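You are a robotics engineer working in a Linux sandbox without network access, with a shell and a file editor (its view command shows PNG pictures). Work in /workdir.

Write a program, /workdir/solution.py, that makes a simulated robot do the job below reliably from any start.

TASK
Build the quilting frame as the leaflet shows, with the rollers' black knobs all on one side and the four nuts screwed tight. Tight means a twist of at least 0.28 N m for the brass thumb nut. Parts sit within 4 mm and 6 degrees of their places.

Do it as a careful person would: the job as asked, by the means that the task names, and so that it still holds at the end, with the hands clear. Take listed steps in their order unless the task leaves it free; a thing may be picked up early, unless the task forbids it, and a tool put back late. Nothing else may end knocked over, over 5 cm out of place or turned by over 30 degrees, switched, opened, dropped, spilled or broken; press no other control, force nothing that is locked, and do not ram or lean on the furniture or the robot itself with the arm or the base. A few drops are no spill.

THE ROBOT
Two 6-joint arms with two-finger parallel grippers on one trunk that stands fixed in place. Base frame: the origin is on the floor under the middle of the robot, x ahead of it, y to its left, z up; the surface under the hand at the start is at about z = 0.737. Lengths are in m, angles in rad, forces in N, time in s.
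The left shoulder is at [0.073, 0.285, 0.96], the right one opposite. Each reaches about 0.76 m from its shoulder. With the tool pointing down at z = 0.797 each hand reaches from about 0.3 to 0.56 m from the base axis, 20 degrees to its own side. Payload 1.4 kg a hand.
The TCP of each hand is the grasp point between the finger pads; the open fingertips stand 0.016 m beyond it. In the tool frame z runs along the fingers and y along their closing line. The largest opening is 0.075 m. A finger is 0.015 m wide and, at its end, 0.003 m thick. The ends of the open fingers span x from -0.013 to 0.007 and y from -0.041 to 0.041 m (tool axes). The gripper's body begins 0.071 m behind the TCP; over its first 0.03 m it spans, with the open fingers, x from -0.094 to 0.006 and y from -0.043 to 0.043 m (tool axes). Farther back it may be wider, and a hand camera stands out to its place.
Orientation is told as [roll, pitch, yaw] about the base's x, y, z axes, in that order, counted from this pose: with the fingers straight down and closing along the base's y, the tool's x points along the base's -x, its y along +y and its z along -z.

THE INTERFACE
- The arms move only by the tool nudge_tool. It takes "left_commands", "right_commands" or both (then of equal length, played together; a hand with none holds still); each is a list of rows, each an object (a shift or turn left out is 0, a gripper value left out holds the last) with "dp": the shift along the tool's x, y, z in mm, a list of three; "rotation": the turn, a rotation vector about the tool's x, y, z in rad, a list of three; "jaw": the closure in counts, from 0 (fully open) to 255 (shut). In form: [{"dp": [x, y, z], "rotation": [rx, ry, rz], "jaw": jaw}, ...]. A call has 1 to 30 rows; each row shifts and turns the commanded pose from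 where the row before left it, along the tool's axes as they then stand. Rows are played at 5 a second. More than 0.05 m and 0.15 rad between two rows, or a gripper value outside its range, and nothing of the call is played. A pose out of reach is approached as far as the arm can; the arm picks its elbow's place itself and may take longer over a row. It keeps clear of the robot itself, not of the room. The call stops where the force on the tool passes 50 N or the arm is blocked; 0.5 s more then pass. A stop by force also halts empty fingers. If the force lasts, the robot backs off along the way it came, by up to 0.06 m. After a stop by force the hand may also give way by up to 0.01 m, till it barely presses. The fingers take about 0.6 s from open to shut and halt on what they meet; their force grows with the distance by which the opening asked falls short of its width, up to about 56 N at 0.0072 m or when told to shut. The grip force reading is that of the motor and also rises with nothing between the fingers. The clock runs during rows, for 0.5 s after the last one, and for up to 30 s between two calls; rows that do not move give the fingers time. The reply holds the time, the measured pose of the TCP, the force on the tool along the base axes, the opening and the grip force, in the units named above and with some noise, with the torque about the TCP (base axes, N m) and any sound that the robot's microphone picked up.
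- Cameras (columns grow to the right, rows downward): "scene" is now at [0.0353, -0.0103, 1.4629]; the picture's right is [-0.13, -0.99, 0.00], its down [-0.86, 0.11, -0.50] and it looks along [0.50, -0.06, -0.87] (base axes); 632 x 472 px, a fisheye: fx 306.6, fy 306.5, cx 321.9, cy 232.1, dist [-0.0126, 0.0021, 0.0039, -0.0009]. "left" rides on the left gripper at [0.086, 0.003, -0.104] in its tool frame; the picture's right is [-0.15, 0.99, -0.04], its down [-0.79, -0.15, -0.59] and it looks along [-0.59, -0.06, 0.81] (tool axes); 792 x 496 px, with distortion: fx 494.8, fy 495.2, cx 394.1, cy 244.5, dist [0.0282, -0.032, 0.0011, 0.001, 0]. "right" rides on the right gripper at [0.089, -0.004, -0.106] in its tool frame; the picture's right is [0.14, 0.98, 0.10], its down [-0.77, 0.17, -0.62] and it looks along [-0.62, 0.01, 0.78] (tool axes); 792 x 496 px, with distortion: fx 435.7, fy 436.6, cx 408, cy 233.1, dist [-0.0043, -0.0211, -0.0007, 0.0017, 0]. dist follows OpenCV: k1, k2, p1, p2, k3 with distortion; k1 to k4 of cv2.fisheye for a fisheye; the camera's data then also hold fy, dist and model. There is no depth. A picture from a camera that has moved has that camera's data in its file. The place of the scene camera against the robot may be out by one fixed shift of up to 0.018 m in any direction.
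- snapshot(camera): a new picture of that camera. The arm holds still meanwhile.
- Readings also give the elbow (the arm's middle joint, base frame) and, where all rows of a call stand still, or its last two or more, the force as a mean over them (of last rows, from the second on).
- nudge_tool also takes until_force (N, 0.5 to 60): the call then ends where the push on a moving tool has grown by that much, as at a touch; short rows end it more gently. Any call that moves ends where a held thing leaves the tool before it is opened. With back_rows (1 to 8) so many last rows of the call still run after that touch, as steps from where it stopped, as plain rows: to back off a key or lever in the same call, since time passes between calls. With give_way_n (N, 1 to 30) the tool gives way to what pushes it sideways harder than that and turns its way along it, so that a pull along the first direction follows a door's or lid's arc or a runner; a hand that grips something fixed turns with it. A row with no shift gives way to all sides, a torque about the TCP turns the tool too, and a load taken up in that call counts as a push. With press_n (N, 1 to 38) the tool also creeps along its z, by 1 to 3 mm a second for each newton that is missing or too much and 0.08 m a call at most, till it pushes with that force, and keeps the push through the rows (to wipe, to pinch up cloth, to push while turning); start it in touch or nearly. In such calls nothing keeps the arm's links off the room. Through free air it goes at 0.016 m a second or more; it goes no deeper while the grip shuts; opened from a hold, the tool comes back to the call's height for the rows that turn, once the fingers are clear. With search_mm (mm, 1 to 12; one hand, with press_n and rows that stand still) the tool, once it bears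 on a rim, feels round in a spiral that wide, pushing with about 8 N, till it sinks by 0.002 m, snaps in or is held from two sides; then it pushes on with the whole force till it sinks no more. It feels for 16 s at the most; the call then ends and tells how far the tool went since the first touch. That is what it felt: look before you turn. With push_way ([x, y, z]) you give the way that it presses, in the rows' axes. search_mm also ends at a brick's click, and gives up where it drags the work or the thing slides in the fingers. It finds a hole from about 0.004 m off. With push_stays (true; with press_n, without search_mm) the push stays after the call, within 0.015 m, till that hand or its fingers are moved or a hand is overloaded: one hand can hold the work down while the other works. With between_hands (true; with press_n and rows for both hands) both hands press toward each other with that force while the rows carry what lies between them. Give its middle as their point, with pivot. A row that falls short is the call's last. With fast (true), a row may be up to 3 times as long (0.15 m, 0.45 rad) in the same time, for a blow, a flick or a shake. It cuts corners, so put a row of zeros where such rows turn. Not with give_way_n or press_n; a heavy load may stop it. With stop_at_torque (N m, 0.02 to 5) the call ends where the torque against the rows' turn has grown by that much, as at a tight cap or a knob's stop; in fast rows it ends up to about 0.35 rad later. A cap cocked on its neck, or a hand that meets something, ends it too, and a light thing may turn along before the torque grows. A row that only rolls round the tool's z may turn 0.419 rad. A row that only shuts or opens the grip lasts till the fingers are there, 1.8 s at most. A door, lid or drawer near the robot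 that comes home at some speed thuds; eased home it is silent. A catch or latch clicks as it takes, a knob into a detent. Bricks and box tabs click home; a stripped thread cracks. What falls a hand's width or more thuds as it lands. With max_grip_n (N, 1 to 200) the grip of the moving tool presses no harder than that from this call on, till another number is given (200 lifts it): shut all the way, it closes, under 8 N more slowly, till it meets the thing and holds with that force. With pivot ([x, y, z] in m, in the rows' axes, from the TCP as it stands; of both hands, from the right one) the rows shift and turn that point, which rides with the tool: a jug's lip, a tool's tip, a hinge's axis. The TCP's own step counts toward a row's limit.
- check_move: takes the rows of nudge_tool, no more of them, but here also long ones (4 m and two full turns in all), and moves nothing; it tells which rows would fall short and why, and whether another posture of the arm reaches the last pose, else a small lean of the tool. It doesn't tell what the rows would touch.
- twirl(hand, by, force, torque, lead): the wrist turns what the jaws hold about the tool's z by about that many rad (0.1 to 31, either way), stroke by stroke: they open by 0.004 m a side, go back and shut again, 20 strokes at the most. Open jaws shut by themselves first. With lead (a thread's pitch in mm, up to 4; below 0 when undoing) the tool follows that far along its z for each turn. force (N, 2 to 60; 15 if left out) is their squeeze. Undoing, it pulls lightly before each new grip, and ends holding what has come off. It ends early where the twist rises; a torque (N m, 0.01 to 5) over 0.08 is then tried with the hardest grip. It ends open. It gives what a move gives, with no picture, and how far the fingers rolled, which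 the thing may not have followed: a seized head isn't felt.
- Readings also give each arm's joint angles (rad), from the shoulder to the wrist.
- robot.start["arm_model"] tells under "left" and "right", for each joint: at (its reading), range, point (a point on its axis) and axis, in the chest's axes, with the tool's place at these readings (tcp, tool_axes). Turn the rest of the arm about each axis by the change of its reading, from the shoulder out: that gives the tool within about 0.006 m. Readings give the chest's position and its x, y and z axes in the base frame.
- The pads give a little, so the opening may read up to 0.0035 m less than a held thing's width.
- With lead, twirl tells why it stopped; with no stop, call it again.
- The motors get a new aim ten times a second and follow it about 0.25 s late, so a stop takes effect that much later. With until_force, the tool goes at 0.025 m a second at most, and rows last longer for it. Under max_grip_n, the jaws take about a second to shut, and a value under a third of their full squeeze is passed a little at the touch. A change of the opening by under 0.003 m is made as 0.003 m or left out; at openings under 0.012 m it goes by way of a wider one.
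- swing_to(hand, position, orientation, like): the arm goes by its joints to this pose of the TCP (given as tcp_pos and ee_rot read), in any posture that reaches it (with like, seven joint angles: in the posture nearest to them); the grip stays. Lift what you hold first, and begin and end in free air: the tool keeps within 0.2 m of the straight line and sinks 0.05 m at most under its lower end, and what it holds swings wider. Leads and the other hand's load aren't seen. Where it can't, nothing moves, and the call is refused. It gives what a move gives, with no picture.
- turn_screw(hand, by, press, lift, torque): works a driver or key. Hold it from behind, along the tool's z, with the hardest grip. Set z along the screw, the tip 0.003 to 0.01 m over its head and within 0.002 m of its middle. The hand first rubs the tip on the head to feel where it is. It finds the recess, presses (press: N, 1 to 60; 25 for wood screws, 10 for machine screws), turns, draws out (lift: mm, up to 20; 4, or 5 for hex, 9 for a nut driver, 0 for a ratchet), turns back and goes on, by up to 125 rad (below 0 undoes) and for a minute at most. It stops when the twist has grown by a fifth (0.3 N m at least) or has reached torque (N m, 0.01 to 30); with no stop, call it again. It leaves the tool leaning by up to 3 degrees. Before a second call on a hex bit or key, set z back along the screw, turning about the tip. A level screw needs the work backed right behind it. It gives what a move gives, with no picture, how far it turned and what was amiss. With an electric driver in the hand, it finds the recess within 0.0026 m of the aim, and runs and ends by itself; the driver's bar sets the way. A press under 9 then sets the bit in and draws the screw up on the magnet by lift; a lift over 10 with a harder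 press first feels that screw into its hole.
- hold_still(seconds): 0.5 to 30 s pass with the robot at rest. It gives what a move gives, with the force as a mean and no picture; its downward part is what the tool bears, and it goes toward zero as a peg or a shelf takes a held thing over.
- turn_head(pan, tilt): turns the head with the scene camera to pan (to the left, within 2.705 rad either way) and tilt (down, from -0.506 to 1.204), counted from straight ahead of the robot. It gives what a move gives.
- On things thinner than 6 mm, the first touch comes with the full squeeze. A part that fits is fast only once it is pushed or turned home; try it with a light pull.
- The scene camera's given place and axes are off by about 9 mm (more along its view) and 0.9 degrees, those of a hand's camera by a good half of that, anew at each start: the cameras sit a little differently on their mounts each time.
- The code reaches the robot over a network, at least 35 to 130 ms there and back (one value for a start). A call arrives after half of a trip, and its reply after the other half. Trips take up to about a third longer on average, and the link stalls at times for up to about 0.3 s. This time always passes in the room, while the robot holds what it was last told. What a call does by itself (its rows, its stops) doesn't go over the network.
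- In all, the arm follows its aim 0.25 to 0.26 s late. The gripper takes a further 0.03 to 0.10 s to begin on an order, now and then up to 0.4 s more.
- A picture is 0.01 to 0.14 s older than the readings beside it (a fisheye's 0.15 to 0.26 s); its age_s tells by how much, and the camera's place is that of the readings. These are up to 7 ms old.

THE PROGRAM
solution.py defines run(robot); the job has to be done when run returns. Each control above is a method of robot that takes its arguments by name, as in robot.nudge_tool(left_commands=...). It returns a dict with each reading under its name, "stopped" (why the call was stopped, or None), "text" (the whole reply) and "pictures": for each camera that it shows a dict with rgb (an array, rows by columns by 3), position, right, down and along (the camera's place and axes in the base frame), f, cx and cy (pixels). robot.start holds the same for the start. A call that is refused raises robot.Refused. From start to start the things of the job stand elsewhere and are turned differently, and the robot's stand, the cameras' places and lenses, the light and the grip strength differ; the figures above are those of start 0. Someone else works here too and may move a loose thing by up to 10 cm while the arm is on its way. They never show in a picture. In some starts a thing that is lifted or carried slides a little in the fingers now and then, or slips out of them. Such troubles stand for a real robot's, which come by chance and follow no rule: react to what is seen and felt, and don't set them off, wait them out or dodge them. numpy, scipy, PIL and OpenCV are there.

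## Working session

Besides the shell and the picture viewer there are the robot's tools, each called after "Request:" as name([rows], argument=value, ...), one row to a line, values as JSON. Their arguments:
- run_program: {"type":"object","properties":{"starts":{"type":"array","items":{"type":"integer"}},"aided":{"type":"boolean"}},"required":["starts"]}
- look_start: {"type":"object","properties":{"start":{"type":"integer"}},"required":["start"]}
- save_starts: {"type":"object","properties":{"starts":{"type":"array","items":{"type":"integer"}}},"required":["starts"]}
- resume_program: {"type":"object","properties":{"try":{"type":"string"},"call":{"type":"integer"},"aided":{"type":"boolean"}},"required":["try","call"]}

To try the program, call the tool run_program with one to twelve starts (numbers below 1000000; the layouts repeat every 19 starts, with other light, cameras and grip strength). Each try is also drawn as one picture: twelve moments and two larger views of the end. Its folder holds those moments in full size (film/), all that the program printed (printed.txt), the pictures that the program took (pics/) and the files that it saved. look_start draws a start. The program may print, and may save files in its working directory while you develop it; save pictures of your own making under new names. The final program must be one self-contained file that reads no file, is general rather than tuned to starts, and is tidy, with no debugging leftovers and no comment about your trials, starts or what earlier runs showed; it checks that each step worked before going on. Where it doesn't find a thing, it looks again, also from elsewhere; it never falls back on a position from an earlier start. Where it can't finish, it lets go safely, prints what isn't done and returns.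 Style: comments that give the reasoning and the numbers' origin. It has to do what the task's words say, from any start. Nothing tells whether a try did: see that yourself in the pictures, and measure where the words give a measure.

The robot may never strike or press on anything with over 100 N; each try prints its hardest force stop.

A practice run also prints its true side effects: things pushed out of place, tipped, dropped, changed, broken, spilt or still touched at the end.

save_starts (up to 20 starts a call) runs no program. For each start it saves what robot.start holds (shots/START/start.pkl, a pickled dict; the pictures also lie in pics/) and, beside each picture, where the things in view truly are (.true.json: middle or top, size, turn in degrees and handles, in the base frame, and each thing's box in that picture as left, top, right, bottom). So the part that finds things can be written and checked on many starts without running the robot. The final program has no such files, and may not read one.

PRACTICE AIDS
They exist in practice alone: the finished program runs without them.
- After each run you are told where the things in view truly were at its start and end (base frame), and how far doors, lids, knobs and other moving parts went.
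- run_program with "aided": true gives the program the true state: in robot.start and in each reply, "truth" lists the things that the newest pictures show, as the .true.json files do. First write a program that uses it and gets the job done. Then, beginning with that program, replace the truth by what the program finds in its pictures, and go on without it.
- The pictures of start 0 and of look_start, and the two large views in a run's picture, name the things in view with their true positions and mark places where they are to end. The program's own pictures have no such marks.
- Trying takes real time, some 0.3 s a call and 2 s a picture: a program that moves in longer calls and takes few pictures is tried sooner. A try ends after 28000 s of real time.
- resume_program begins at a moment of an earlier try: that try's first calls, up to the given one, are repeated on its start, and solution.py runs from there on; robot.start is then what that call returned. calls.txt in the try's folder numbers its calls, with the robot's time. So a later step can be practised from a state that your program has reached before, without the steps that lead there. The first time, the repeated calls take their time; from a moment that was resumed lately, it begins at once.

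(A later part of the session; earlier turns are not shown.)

View /workdir/runs/048_start404/film.png

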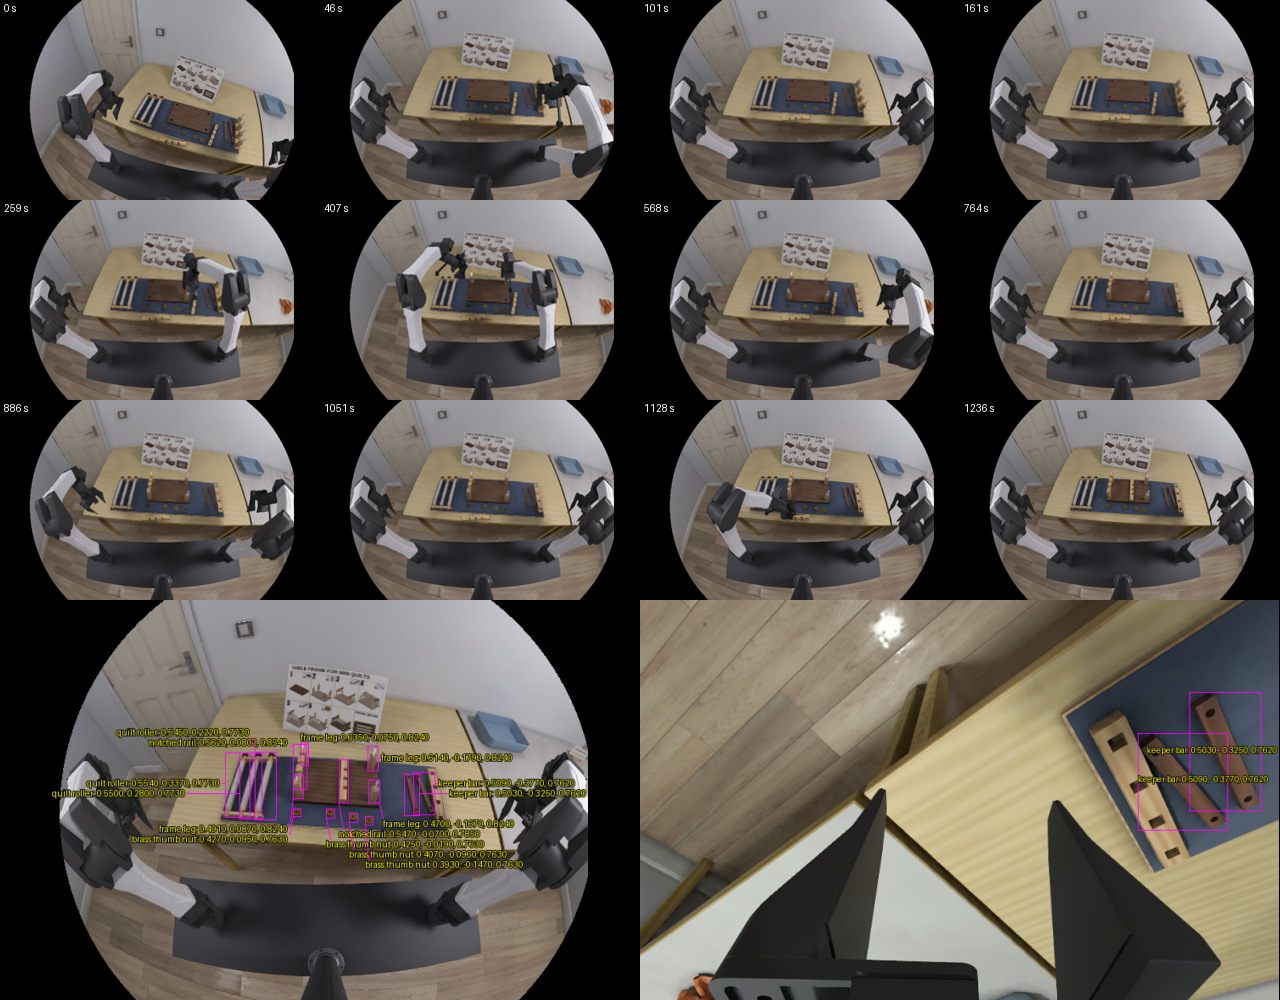

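```bash
cd /workdir; cat src/f_plan.py
```

```text
# ------------------------------------------------------------------------------------------
# Clearance
# ------------------------------------------------------------------------------------------
def skin(corners, spacing):
    """Points all over the faces of a block."""
    C = np.reshape(corners, (2, 2, 2, 3))
    weights = []
    for axis in range(3):
        count = int(norm(np.diff(C, axis=axis), axis=3).max() / spacing) + 2
        weights.append(np.linspace([1, 0], [0, 1], count))
    grid = np.einsum('ia,jb,kc,abcx->ijkx', *weights, C)
    outer = np.ones(grid.shape[:3], bool)
    outer[1:-1, 1:-1, 1:-1] = False
    return grid[outer]


def hand_balls(arm):
    """The shut hand as balls: middles, radii with 2 mm to spare, and which way each moves as the
    jaws open."""
    fingers = [skin(s.corners, (5 + 2 * (i % 3)) * MM) for i, s in enumerate(finger_shapes(0)[:6])]
    palm = skin(box([-44, 0, -72], [102, 86, 20], UNKNOWN).corners, 9 * MM)
    balls = [[-44, 0, z, 36 if z > -170 else 55] for z in range(-100, -261, -20)]   # motors
    balls += [[x, arm.side * x / 15, -120, 7] for x in range(-10, 81, 10)]          # camera's stalk
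    balls += [[90, arm.side * 6, -121, 13], [*apply(arm.camera, [0, 0, -.015]) / MM, 9]]
    balls = np.array(balls) * MM
    points = np.vstack([*fingers, palm, balls[:, :3]])
    radii = np.r_[np.zeros(len(points) - len(balls)), balls[:, 3]]
    sides = np.concatenate([np.full(len(f), 1 if i > 2 else -1) for i, f in enumerate(fingers)])
    return points, radii + 2 * MM, np.r_[sides, np.zeros(len(points) - len(sides))]


SKINS = {kind: np.vstack([skin(box(s.middle / MM, 2 * s.half / MM, UNKNOWN).corners, 10 * MM)
                          for s in solids if s.material != HOLE])
         for kind, solids in SHAPES.items() if kind != 'board'}


def box_distance(points, middle, half, axis=None):
    """Signed distance to a box, or to the cylinder about one of its axes."""
    d = abs(points - middle)
    if axis is None:
        d = d - half
    else:
        d = np.c_[d[:, axis] - half[axis], np.hypot(d[:, axis - 1], d[:, axis - 2]) - half[axis - 1]]
    return np.sqrt((d.clip(0) ** 2).sum(1)) + d.max(1).clip(None, 0)


def limb_gap(points, radii, limbs):
    """Least distance from some balls to limbs, each given by its two ends and its radius."""
    gaps = []
    for a, b, radius in limbs:
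        share = np.clip((points - a) @ (b - a) / ((b - a) @ (b - a)), 0, 1)
        gaps.append((norm(points - a - share[:, None] * (b - a), axis=1) - radii).min() - radius)
    return min(gaps)


# ------------------------------------------------------------------------------------------
# Planning
# ------------------------------------------------------------------------------------------
FAR = .04            # clearances beyond this make no difference
ASKEW = 12 * DEG     # the most that leaves the higher pad 3 mm of a keeper bar's side
UPRIGHT = .99        # cosine of the most that a leg can lean in a hole
NUT_OPENING = .042   # leaves 8 mm on each side of a nut while the hand swings back


class Grip:
    """The tool's pose on a part, the width between the pads, the opening to come with, and the
    angle by which the pads lean against the part's faces."""

    def __init__(self, relative, width, opening, cost, askew=0.0):
        self.relative, self.width, self.opening = relative, width, opening
        self.cost, self.askew = cost, askew


class Place:
    """Where a part can be put: on a parent, entered from so many mm above.  A part that is set
    down on an edge then falls over to its landing."""

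    def __init__(self, kind, parent, relative, entry=0, supports=(), landing=None):
        self.kind, self.parent, self.relative = kind, parent, relative
        self.entry, self.supports, self.landing = entry, supports, landing or self
        self.part, self.tight = None, False

    @property
    def done(self):
        return self.tight if self.kind == 'nut' else self.part is not None


def symmetries(kind):
    """The turns of a part about its origin that make no difference to the frame."""
    round_about = np.arange(24) * 15 * DEG
    vectors = dict(leg=np.outer(round_about[::6], EZ), rail=[0 * EZ, np.pi * EZ],
                   keeper=[0 * EZ, np.pi * EZ, np.pi * EX, np.pi * EY],
                   roller=np.outer(round_about, EX), nut=np.outer(round_about, EZ))[kind]
    return [pose(turn(v)) for v in vectors]


def pinches(kind, awkward):
    """Where pads can take a part: closing line, middle (mm), width, room to add, and cost."""
    angles = np.arange(12) * 15 * DEG
    if kind == 'leg':
        found = ([(way, [0, 0, z], LEG_SIDE, 22, (66 - z) / 100) for way in (EX, EY) for z in (66, 60, 52)]
                 + [(turn(a * EZ) @ EX, [0, 0, LEG_BODY + 22], 7.5, 24, 1.0) for a in angles])
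        if awkward:  # for one that has fallen among other things
            found += [(way, [0, 0, z], LEG_SIDE if z > 0 else TENON, 9, 1.2 - z / 80)
                      for way in (EX, EY) for z in (56, 35, 12, -9)]
            found += [(turn(a * EZ) @ EX, [0, 0, LEG_BODY + z], 7.5, 9, 1.5 + z / 40)
                      for a in angles for z in (12, 24, 36)]
        return found
    if kind == 'roller':
        return [(turn(a * EX) @ EY, [x, 0, 0], ROLLER_DIAMETER, 13, abs(x - 8) / 60)
                for a in angles for x in (-32, 8, 48)]
    if kind == 'nut':
        return ([(turn(a * EZ) @ EX, [0, 0, 0], NUT_DIAMETER, room, 9 / room - .5) for a in angles for room in (18, 8)]
                + [(EZ, [0, 0, 0], NUT_HEIGHT, 18, 1.0)])
    height = RAIL_HEIGHT if kind == 'rail' else KEEPER_HEIGHT
    found = [(way, [x, 0, 0], width, room, (x / 40) ** 2 + 6 / room - .3) for x in (-55, -21, 0, 21, 55)
             for way, width in ((EY, BAR_WIDTH), (EZ, height)) for room in (20, 9)
             if x or kind == 'keeper' or not awkward and way is EY]  # a rail has a notch at x = 0
    if kind == 'rail' and awkward:  # lengthwise by a tooth: for a rail that lies far and crosswise
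        found += [(EX, [x, 0, z], size, 8, .5 + abs(x) / 50 + z / 15)
                  for x, size in teeth(BAR_LENGTH, NOTCH_PITCH, NOTCH_WIDTH) for z in (7, 17)]
    return found


class Planner:
    """Chooses arms, grips and ways so that all is in reach and nothing gets touched."""

    def __init__(self, world):
        self.world = world
        self.balls = {arm: hand_balls(arm) for arm in world.arms}
        self.memo = {}    # results that hold while nothing moves
        self.failed = []  # the part and the grip of each take that came to nothing

    def once(self, function, arm, M, *more):
        key = (function.__name__, arm.side, (M.round(3) + 0.0).tobytes(), *more)
        if key not in self.memo:
            self.memo[key] = function(arm, M, *more)
        return self.memo[key]

    def gap(self, points, radii, skip=(), lead=0.0):
        """Least distance from some balls to the parts, the table, the leaflet and the robot's deck.
        The robot keeps a hand's aim off its deck, so there the aim's lead counts too."""
        w = self.world
        local = apply(inverse(w.board.pose), points)
        d = np.minimum.reduce([
            local[:, 2] + BOARD_SIZE[2] * w.mm,
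            box_distance(points, DECK.middle, DECK.half) - lead,
            box_distance(local, [.57, 0, 0], [.3, .43, .24]) - lead,  # the leaflet stands in here
            box_distance(points, [-.04, 0, 1], [.06, .06, .6], 2)])   # the head's mast
        gap = min(FAR, (d - radii).min())
        radii = np.broadcast_to(radii, len(points))
        lowest = (points[:, 2] - radii).min()
        for body in w.known():
            top = apply(body.pose, body.bounds[0] * w.scale)[2] + abs(body.pose[2, :3]) @ body.bounds[1]
            if body in skip or isinstance(body.parent, Arm) or lowest > top + gap:
                continue
            local = apply(inverse(body.pose), points) / w.scale
            near = box_distance(local, *body.bounds) * w.scale - radii < gap
            for solid in body.solids if near.any() else ():
                if solid.material != HOLE:
                    d = box_distance(local[near], solid.middle, solid.half, solid.axis)
                    gap = min(gap, (d * w.scale - radii[near]).min())
        return gap

    def hand_gap(self, arm, q, M, opening, skip=(), load=None, wary=True):
        """Clearance of a hand at M and of its load, from all things and both arms.  wary: allow
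        for an error of 0.03 rad about the fingertips, and for an aim that leads by 2 cm."""
        points, radii, sides = self.balls[arm]
        radii = radii + wary * .03 * norm(points - EZ * FINGER_TIP * MM, axis=1)
        points = points + np.outer(sides * opening / 2, EY)
        outer = (points[:, 2] > -.09) | (points[:, 0] > 0)  # all but the wrist itself
        if load:
            carried = apply(load.relative, SKINS[load.kind] * self.world.scale)
            points, radii = np.vstack([points, carried]), np.r_[radii, np.zeros(len(carried))]
            outer = np.r_[outer, np.ones(len(carried), bool)]
        points = apply(M, points)
        gap = self.gap(points, radii, skip, wary * .02)
        other = self.world.other(arm)
        own, far = arm.chain(q)[1], other.chain(other.q)[1]
        own_limbs = [(own[1] - .1 * EZ, own[1], .07), (own[1], own[2], .055)]
        far_limbs = [(far[1] - .1 * EZ, far[2], .07), (far[2], far[3], .07), (far[3], far[4], .07),
                     (far[4], other.pose[:3, 3], .08), (far[5], apply(other.pose, other.camera[:3, 3]), .04)]
        # The robot stops when the axes of two links come within 12 cm; these radii keep 15.
        links = np.linspace(own[1:5], own[2:], 6).reshape(-1, 3)
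        return min(gap, limb_gap(points[outer], radii[outer], own_limbs + far_limbs), limb_gap(links, .08, far_limbs))

    def strain(self, arm, M, rise, margin=.07):
        """Cost of working at M for the joints, with room to rise; infinite if out of reach."""
        if M[2, 2] > -.2 or arm.room(arm.solve(shifted(M, .03 * unit(arm.points[1] - M[:3, 3])))) < -.15:
            return np.inf
        room = arm.room(arm.reach(M))
        if room > 0 and rise:
            room = min(room, arm.room(arm.reach(shifted(M, rise * EZ))) + .03)
        return (max(0, .3 - room) / .2) ** 2 if room > margin else np.inf

    def crowding(self, arm, M, opening, rise, skip=(), slack=0.0, wary=True):
        """Cost of the nearness of things at M and above; infinite if something is in the way."""
        q, gaps = arm.reach(M), []
        for height in (0, .006, rise / 2, rise, .05):
            gaps.append(self.hand_gap(arm, q, shifted(M, height * EZ), opening, skip, wary=wary))
            if gaps[-1] < -slack:
                return np.inf
        eye = apply(M, arm.camera[:3, 3]) + .02 * EZ
        blind = cast([DECK_SCREEN], eye, [apply(M, PADS) - eye])[0][0] < 1
        # What lies under the fingertips is always near, so judge by the gaps higher up.
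        return .6 * max(0, 1 - gaps[1] / .006) + .6 * max(0, 1 - gaps[-1] / .02) + .8 * blind

    def squeeze(self, arm, M, opening, rise):
        """Like crowding, but the hand may use up its margins, at a price."""
        cost = self.crowding(arm, M, opening, rise, wary=False)
        return cost if cost == np.inf else cost - min(0, self.hand_gap(arm, arm.reach(M), M, opening)) / .004

    def grips(self, kind, M, awkward=False):
        """All grips worth trying on a part that lies at M.  The awkward ones, by the fingers' very
        ends, by a tooth or askew, will do to lay a part down elsewhere but not to fit it."""
        mm, found = self.world.mm, []
        corners = np.vstack([s.corners for s in SHAPES[kind]]) * self.world.scale
        awkward &= kind != 'leg' or M[2, 2] < UPRIGHT
        for way, middle, width, room, cost in pinches(kind, awkward):
            middle, down, opening = np.array(middle) * mm, -M[2, :3], width * mm + room * MM
            lean, tooth = abs(down @ way), way is EX and kind == 'rail'
            if lean > (.9 if kind == 'roller' or width < 8 else .6):  # round things can be taken aslant
                continue
            down = unit(down - (down @ way) * way)
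            # The fingertips end 3 mm short of the part's underside, or of a notch's floor.
            extent = corners - middle
            if kind != 'nut' and abs(down[LONG_AXIS[kind]]) < .7:
                extent[:, LONG_AXIS[kind]] = 0
            floor = (extent @ down).max() - 3 * MM - tooth * (down[2] < -.7) * (RAIL_HEIGHT - NOTCH_DEPTH) * mm
            floor = min(floor, apply(M, middle)[2] - self.world.floors(apply(M, [middle]))[0] - 2.5 * MM)
            styles = [(min(floor, 9 * MM if kind == 'roller' else FINGER_TIP * MM), 0, cost)]
            if awkward and room < 10:
                top = -width / 2 * mm if kind == 'leg' else (extent @ down).min()
                styles.append((min(floor, top + 8 * MM), 0, cost + .6))
                styles += [(floor - opening / 2 * np.sin(ASKEW), k * ASKEW, cost + 1.5) for k in (-1, 1) if not tooth]
            for (depth, askew, cost), y, tilt in itertools.product(
                    styles, (way, -way), np.arange(-30, 76, 2.5 if tooth else 7.5) * DEG):
                z = turn(-y * tilt) @ down
                x = np.cross(y, z)
                lowest = FINGER_TIP * (z @ down) + max(FINGER_FRONT * (x @ down), -3 * (x @ down))
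                # The pad's middle over the stretch that meets the part goes onto the part's middle.
                pad = 2 * MM * x + max(0, FINGER_TIP * MM - 2 * MM - depth) * z
                p = middle - pad + (pad @ down + depth - lowest * MM) * down
                relative = turned(pose(np.c_[x, y, z], p), askew * np.cross(way, down), middle + depth * down)
                # A tilt of about 15 degrees lets the camera see a whole bar, and under a nut.
                found.append(Grip(relative, width * mm, opening, cost + (tilt - 15 * DEG) ** 2 + lean ** 2, abs(askew)))
        return found

    def goals(self, place):
        M = self.world.where(place)
        return [M @ S for S in symmetries(place.kind)]

    def distrust(self, part, grip):
        """One failure may be chance; from the second on, the grips that failed give way to others."""
        misses = [difference(grip.relative, other.relative) for body, other in self.failed if body is part]
        return (len(misses) > 1) * sum(norm(miss * [1, 1, 1, .04, .04, .04]) < .015 for miss in misses)

    def picks(self, part, awkward=False):
        """(cost, arm, grip) of each grip on a part that is in reach, the cheapest first."""
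        margin = .04 if awkward else .07
        options = [(grip.cost + self.distrust(part, grip)
                    + self.once(self.strain, arm, part.pose @ grip.relative, .025, margin), arm, grip)
                   for grip in self.grips(part.kind, part.pose, awkward) for arm in self.world.arms]
        return sorted((option for option in options if option[0] < np.inf), key=by_cost)

    def transfer(self, part, place, limit=np.inf, awkward=None):
        """The cheapest (cost, arm, grip) that takes a part to a place in one grip, or None.
        awkward: the picks to choose from, if not just the ordinary ones."""
        best, goals, rise = None, self.goals(place), place.entry * self.world.mm + .012
        for cost, arm, grip in awkward or self.picks(part):
            if cost >= limit:
                break
            M = part.pose @ grip.relative
            cost += self.once(self.squeeze if awkward else self.crowding, arm, M, grip.opening, .025)
            ends = [goal @ grip.relative for goal in goals if cost < limit]
            ends = [(cost + self.once(self.strain, arm, M, rise) + (1 + M[2, 2]) / 2, M) for M in ends]
            for total, M in sorted(ends, key=by_cost):
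                if total < limit:
                    total += self.once(self.crowding, arm, M, grip.opening, rise, (part,))
                if total < limit:
                    limit, best = total - .05, (total, arm, grip)  # smaller gains are not worth seeking
        return best

    def best_turn(self, arm, place, opening):
        """Which of its symmetries suits the part in a hand best at a place; None if none does."""
        M, rise = self.world.where(place), place.entry * self.world.mm + .012
        grip, best = inverse(arm.held.relative), (np.inf, None)
        for S in symmetries(place.kind):
            cost = self.strain(arm, M @ S @ grip, rise, .03) + np.arccos(-(M @ S @ grip)[2, 2]) ** 2
            if cost < best[0]:
                cost += self.crowding(arm, M @ S @ grip, opening, rise, slack=.005)
            if cost < best[0]:
                best = cost, S
        return best[1]

    def free_spots(self, part, arms, roll, lean):
        """Places on the mat or the base to lay a part down, the handiest for these arms first.  It
        is to lie rolled by an angle about its x axis, but may be let go at a lean from there."""
        w, spots = self.world, []

        def place(M, landing=None):
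            relative = inverse(w.carrier(M).pose) @ M
            return Place(part.kind, w.carrier(M), pose(relative[:3, :3], relative[:3, 3] / w.scale), landing=landing)

        yaws = np.arange(-150, 181, 30) if roll or lean.any() else [0] if part.kind == 'nut' else np.arange(-60, 91, 30)
        for x, y, yaw in itertools.product(np.arange(-.13, .14, .026), np.arange(-.35, .26, .025), yaws):
            M = w.on(w.board, pose(turn(yaw * DEG * EZ) @ turn(roll * EX), [x, y, 0]))
            ways, along = [M[:2, 3] - arm.foot for arm in arms], M[:2, 2 if part.kind in ('leg', 'nut') else 0]
            spots.append((sum(((norm(way) - .42) / .12) ** 2 + 1 - (unit(way) @ along) ** 2 for way in ways), M))
        tried = []
        for _, M in sorted(spots, key=by_cost):
            M = w.rest(part.kind, M)
            around = apply(M, SKINS[part.kind] * w.scale)
            if any(norm(difference(M, N) * [1, 1, 1, .06, .06, .06]) < .05 for N in tried):
                continue
            socket = norm(abs(apply(inverse(w.base.pose), around)[:, :2]) / w.mm - [SOCKET_X, SOCKET_Y], axis=1).min()
            if socket > 45 and np.ptp(w.floors(around)) < MM and self.gap(around + .012 * EZ, 0, (part,)) > .0115:
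                tried.append(M)
                # A part that is nearly flat is let go 6 mm high, which the lower finger needs to open.
                # A steep one is set on its edge, or it would stay on the pad; that takes a shallow grip.
                tipped = shifted(w.rest(part.kind, M @ pose(turn(lean))), (.006 if norm(lean) < .7 else .001) * EZ)
                yield place(tipped, place(M)) if lean.any() else place(M)

    def relay(self, part, place, spots, limit):
        """The cheapest (cost, arm, grip, spot) to pass a part on by way of some spot, or None.
        A spot from which it takes yet more steps is dear, the more so the less upright."""
        best, picks, actual = None, self.picks(part, awkward=True), part.pose
        for spot in spots if picks else ():
            first = self.transfer(part, spot, limit, picks)
            if first:
                part.pose = self.world.where(spot.landing)
                second = self.transfer(part, place, limit - first[0]) or [20 - 10 * part.pose[2, 2]]
                part.pose = actual
                if first[0] + second[0] < limit:
                    best = (first[0] + second[0], *first[1:], spot)
                    limit = best[0] - .2
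                if second[0] < .7:
                    break
        return best

    def pushes(self, part):
        """How the shut fingers can slide a part: the direction, the hand's poses to start from, each
        with a cost, and whether it has to press down.  Their straight edges push at its end or in a notch."""
        w, M = self.world, part.pose
        points, middle = apply(M, SKINS[part.kind] * w.scale), apply(M, part.bounds[0] * w.scale)
        axis = M[:3, LONG_AXIS[part.kind]] * [1, 1, 0] + 1e-6 * EX
        bottom, top = points[:, 2].min(), points[:, 2].max()

        def edge_at(point, height, way, tilt):
            for lean in np.arange(-60, 61, 7.5) * DEG:
                N = tool_pose(0 * EZ, np.arctan2(-way[1], -way[0]), tilt, lean)
                corner = apply(N, np.array([FINGER_FRONT, 0, FINGER_TIP]) * MM) - abs(np.sin(lean)) * 3 * MM * EZ
                yield lean ** 2, shifted(N, np.r_[point[:2], height] - corner)

        def flat_on_top(way):
            for tilt, roll in itertools.product(np.arange(55, 73, 2.5) * DEG, np.array([-100, -80, 80, 100]) * DEG):
                N = tool_pose(0 * EZ, np.arctan2(-way[1], -way[0]), tilt) @ pose(turn(roll * EZ))
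                yield 3.0, shifted(N, np.r_[middle[:2], top + 3 * MM] - apply(N, PADS))

        for angle in np.arange(0, 360, 30 if part.kind == 'nut' else 180) * DEG:
            way = turn(angle * EZ) @ unit(axis)
            behind = middle + way * (((points - middle) @ way).min() - .007)
            yield way, edge_at(behind, bottom + .004, way, 0), False
            if part.kind == 'rail' and M[2, 2] > -.5:
                # Tilted by half their wedge's angle, the fingers sink deepest into a notch.
                notch = middle + (NOTCH_PITCH * way + 10 * M[:3, 2]) * w.mm
                yield way, edge_at(notch, top - .002, way, 22 * DEG), True
        # Rolled onto its side, the hand can lie flatter than its camera otherwise lets it.  It then
        # reaches 7 cm farther, and can draw a part nearer by its top.
        way = unit(np.r_[min((arm.foot - middle[:2] for arm in w.arms), key=norm), 0])
        yield way, flat_on_top(way), True

    def shove(self, part):
        """For a part that no grip can take: the cheapest (cost, arm, hand's pose, shift, pressing)
        that slides it to where one can, or None."""
        best, limit, actual = None, np.inf, part.pose
        core = apply(actual, SKINS[part.kind] * self.world.scale - 3 * MM * np.sign(SKINS[part.kind]))
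        for way, poses, pressing in self.pushes(part):
            hands = [(cost + self.crowding(arm, M, 0, .03, (part,) * pressing, wary=False), arm, M)
                     for (cost, M), arm in itertools.product(poses, self.world.arms)
                     if self.strain(arm, M, .03) < np.inf]
            for shift in np.outer(np.r_[2:8, 8:17:2] / 100, way):
                if self.gap(core + shift, 0, (part,)) < 0:
                    break
                hands = [(cost, arm, M) for cost, arm, M in hands
                         if cost + self.strain(arm, shifted(M, shift), .03) < limit
                         and self.hand_gap(arm, arm.reach(M), shifted(M, shift), 0, (part,), wary=False) > 0]
                if hands:
                    cost, arm, M = min(((cost + self.strain(arm, M, .03) + 15 * norm(shift), arm, M)
                                        for cost, arm, M in hands), key=by_cost)
                    part.pose = shifted(actual, shift)
                    cost += self.easiest(part, limit - cost)
                    part.pose = actual
                    if cost < limit:
                        best, limit = (cost, arm, M, shift, pressing), cost
        return best

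    def easiest(self, part, limit):
        """Cost of the easiest grip on a part; infinite if there is none within a limit."""
        least = np.inf
        for cost, arm, grip in self.picks(part, awkward=True):
            if cost < min(least, limit) - .3:
                least = min(least, cost + self.once(self.squeeze, arm, part.pose @ grip.relative, grip.opening, .025))
        return least

    def strokes(self, nut, seat):
        """How to turn a nut down to its seat: arm, tilt, and the yaws at which a stroke begins and
        ends.  Far studs take a tilted hand, which keeps the elbow bent enough to steer well."""
        best = (-np.inf, None)
        for arm, tilt in itertools.product(self.world.arms, np.arange(10, 56, 5) * DEG):
            out, run = seat[:2, 3] - arm.foot, []
            for yaw in np.arctan2(out[1], out[0]) + np.arange(-100, 101, 5) * DEG:
                M = self.nut_grip(seat, yaw, tilt)
                strain = self.strain(arm, M, .012)
                if strain > 1.2 or self.hand_gap(arm, arm.reach(M), M, NUT_OPENING, (nut,)) < 0:
                    run = []
                    continue
                run = [(start, max(worst, strain)) for start, worst in run] + [(yaw, strain)]
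                for start, worst in run[:-8]:
                    merit = np.log(yaw - start) - .6 * worst - .3 * tilt
                    if merit > best[0]:
                        best = merit, (arm, tilt, yaw, start)
        if best[1] is None:
            raise Trouble('no hand can turn a nut on this stud')
        return best[1]

    def nut_grip(self, nut_pose, yaw, tilt):
        """The fingertips' lowest corners 3.5 mm above a nut's underside, beside its axis."""
        M = tool_pose([0, 0, 0], yaw, tilt)
        pad, corner = apply(M, [PADS, np.array([FINGER_FRONT, 0, FINGER_TIP]) * MM])
        bottom = nut_pose[:3, 3] - EZ * NUT_HEIGHT / 2 * self.world.mm
        return shifted(M, bottom - [pad[0], pad[1], corner[2] - 3.5 * MM])

    def way(self, arm, goal):
        """Joint readings that lead to a true pose clear of everything: up, across and down, no
        higher than needed, so that a part that slips has less far to fall."""
        ends = [arm.q, arm.reach(goal, .02)]
        if ends[1] is None:
            raise NoWay(f'the {arm.name} arm does not reach {goal[:3, 3].round(3)}')
        poses = [arm.true_pose(q) for q in ends]
        gaps = [self.hand_gap(arm, q, M, arm.opening, load=arm.held) for q, M in zip(ends, poses)]

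        def shortfall(q):
            """The arm sags and cuts corners at speed: 21 mm to spare, less only near a cramped end."""
            M = arm.true_pose(q)
            gap = self.hand_gap(arm, q, M, arm.opening, load=arm.held)
            distances = np.array([norm(difference(M, end) * [1, 1, 1, .15, .15, .15]) for end in poses])
            spare = min(.021, *np.maximum(gaps, 0) - .004 + distances / 4)
            return max(0, spare - gap) if gap > min(0, *gaps) - .003 else np.inf

        best = (np.inf, None)
        for height, inward in itertools.product((0, .1, .14, .18, .22, .27, .33), (0, .07)):
            tops = [self.raised(arm, q, M, self.world.board.pose[2, 3] + height, inward * bool(height))
                    for q, M in zip(ends, poses)]
            # Each stretch counts by itself, or a cramped start would excuse a close shave later on.
            cost = (height + inward / 3) / 30
            for weight, stretch in ((2, tops), (1, [ends[0], tops[0]]), (1, [tops[1], ends[1]])):
                if cost < best[0]:
                    cost += weight * max(map(shortfall, self.eased(arm, stretch)))
            if cost < best[0]:
                best = cost, tops
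        if best[1] is None:
            raise NoWay(f'no free way for the {arm.name} arm')
        return self.eased(arm, [ends[0], *best[1], ends[1]])

    @staticmethod
    def raised(arm, q, M, height, inward):
        """The posture with the tool lifted to a height; by the shoulder alone if out of reach."""
        out = np.r_[M[:2, 3] - arm.foot, 0]
        rise = max(0, height - M[2, 3])
        lifted = arm.reach(shifted(M, rise * EZ - inward * unit(out) * np.sign(norm(out) - .38)))
        return q - np.eye(6)[1] * min(rise / norm(out), q[1]) if lifted is None else lifted

    @staticmethod
    def eased(arm, corners):
        """Rows through some postures, at most about 28 mm apart and shorter toward each end."""
        path = []
        for a, b in zip(corners, corners[1:]):
            length = max(norm(arm.chain(a)[0][:3, 3] - arm.chain(b)[0][:3, 3]), .25 * abs(b - a).max())
            count = int(np.ceil(length / .018))
            path += [a + (b - a) * (1 - np.cos(np.pi * (i + 1) / count)) / 2 for i in range(count)]
        return path or [corners[-1]]
```

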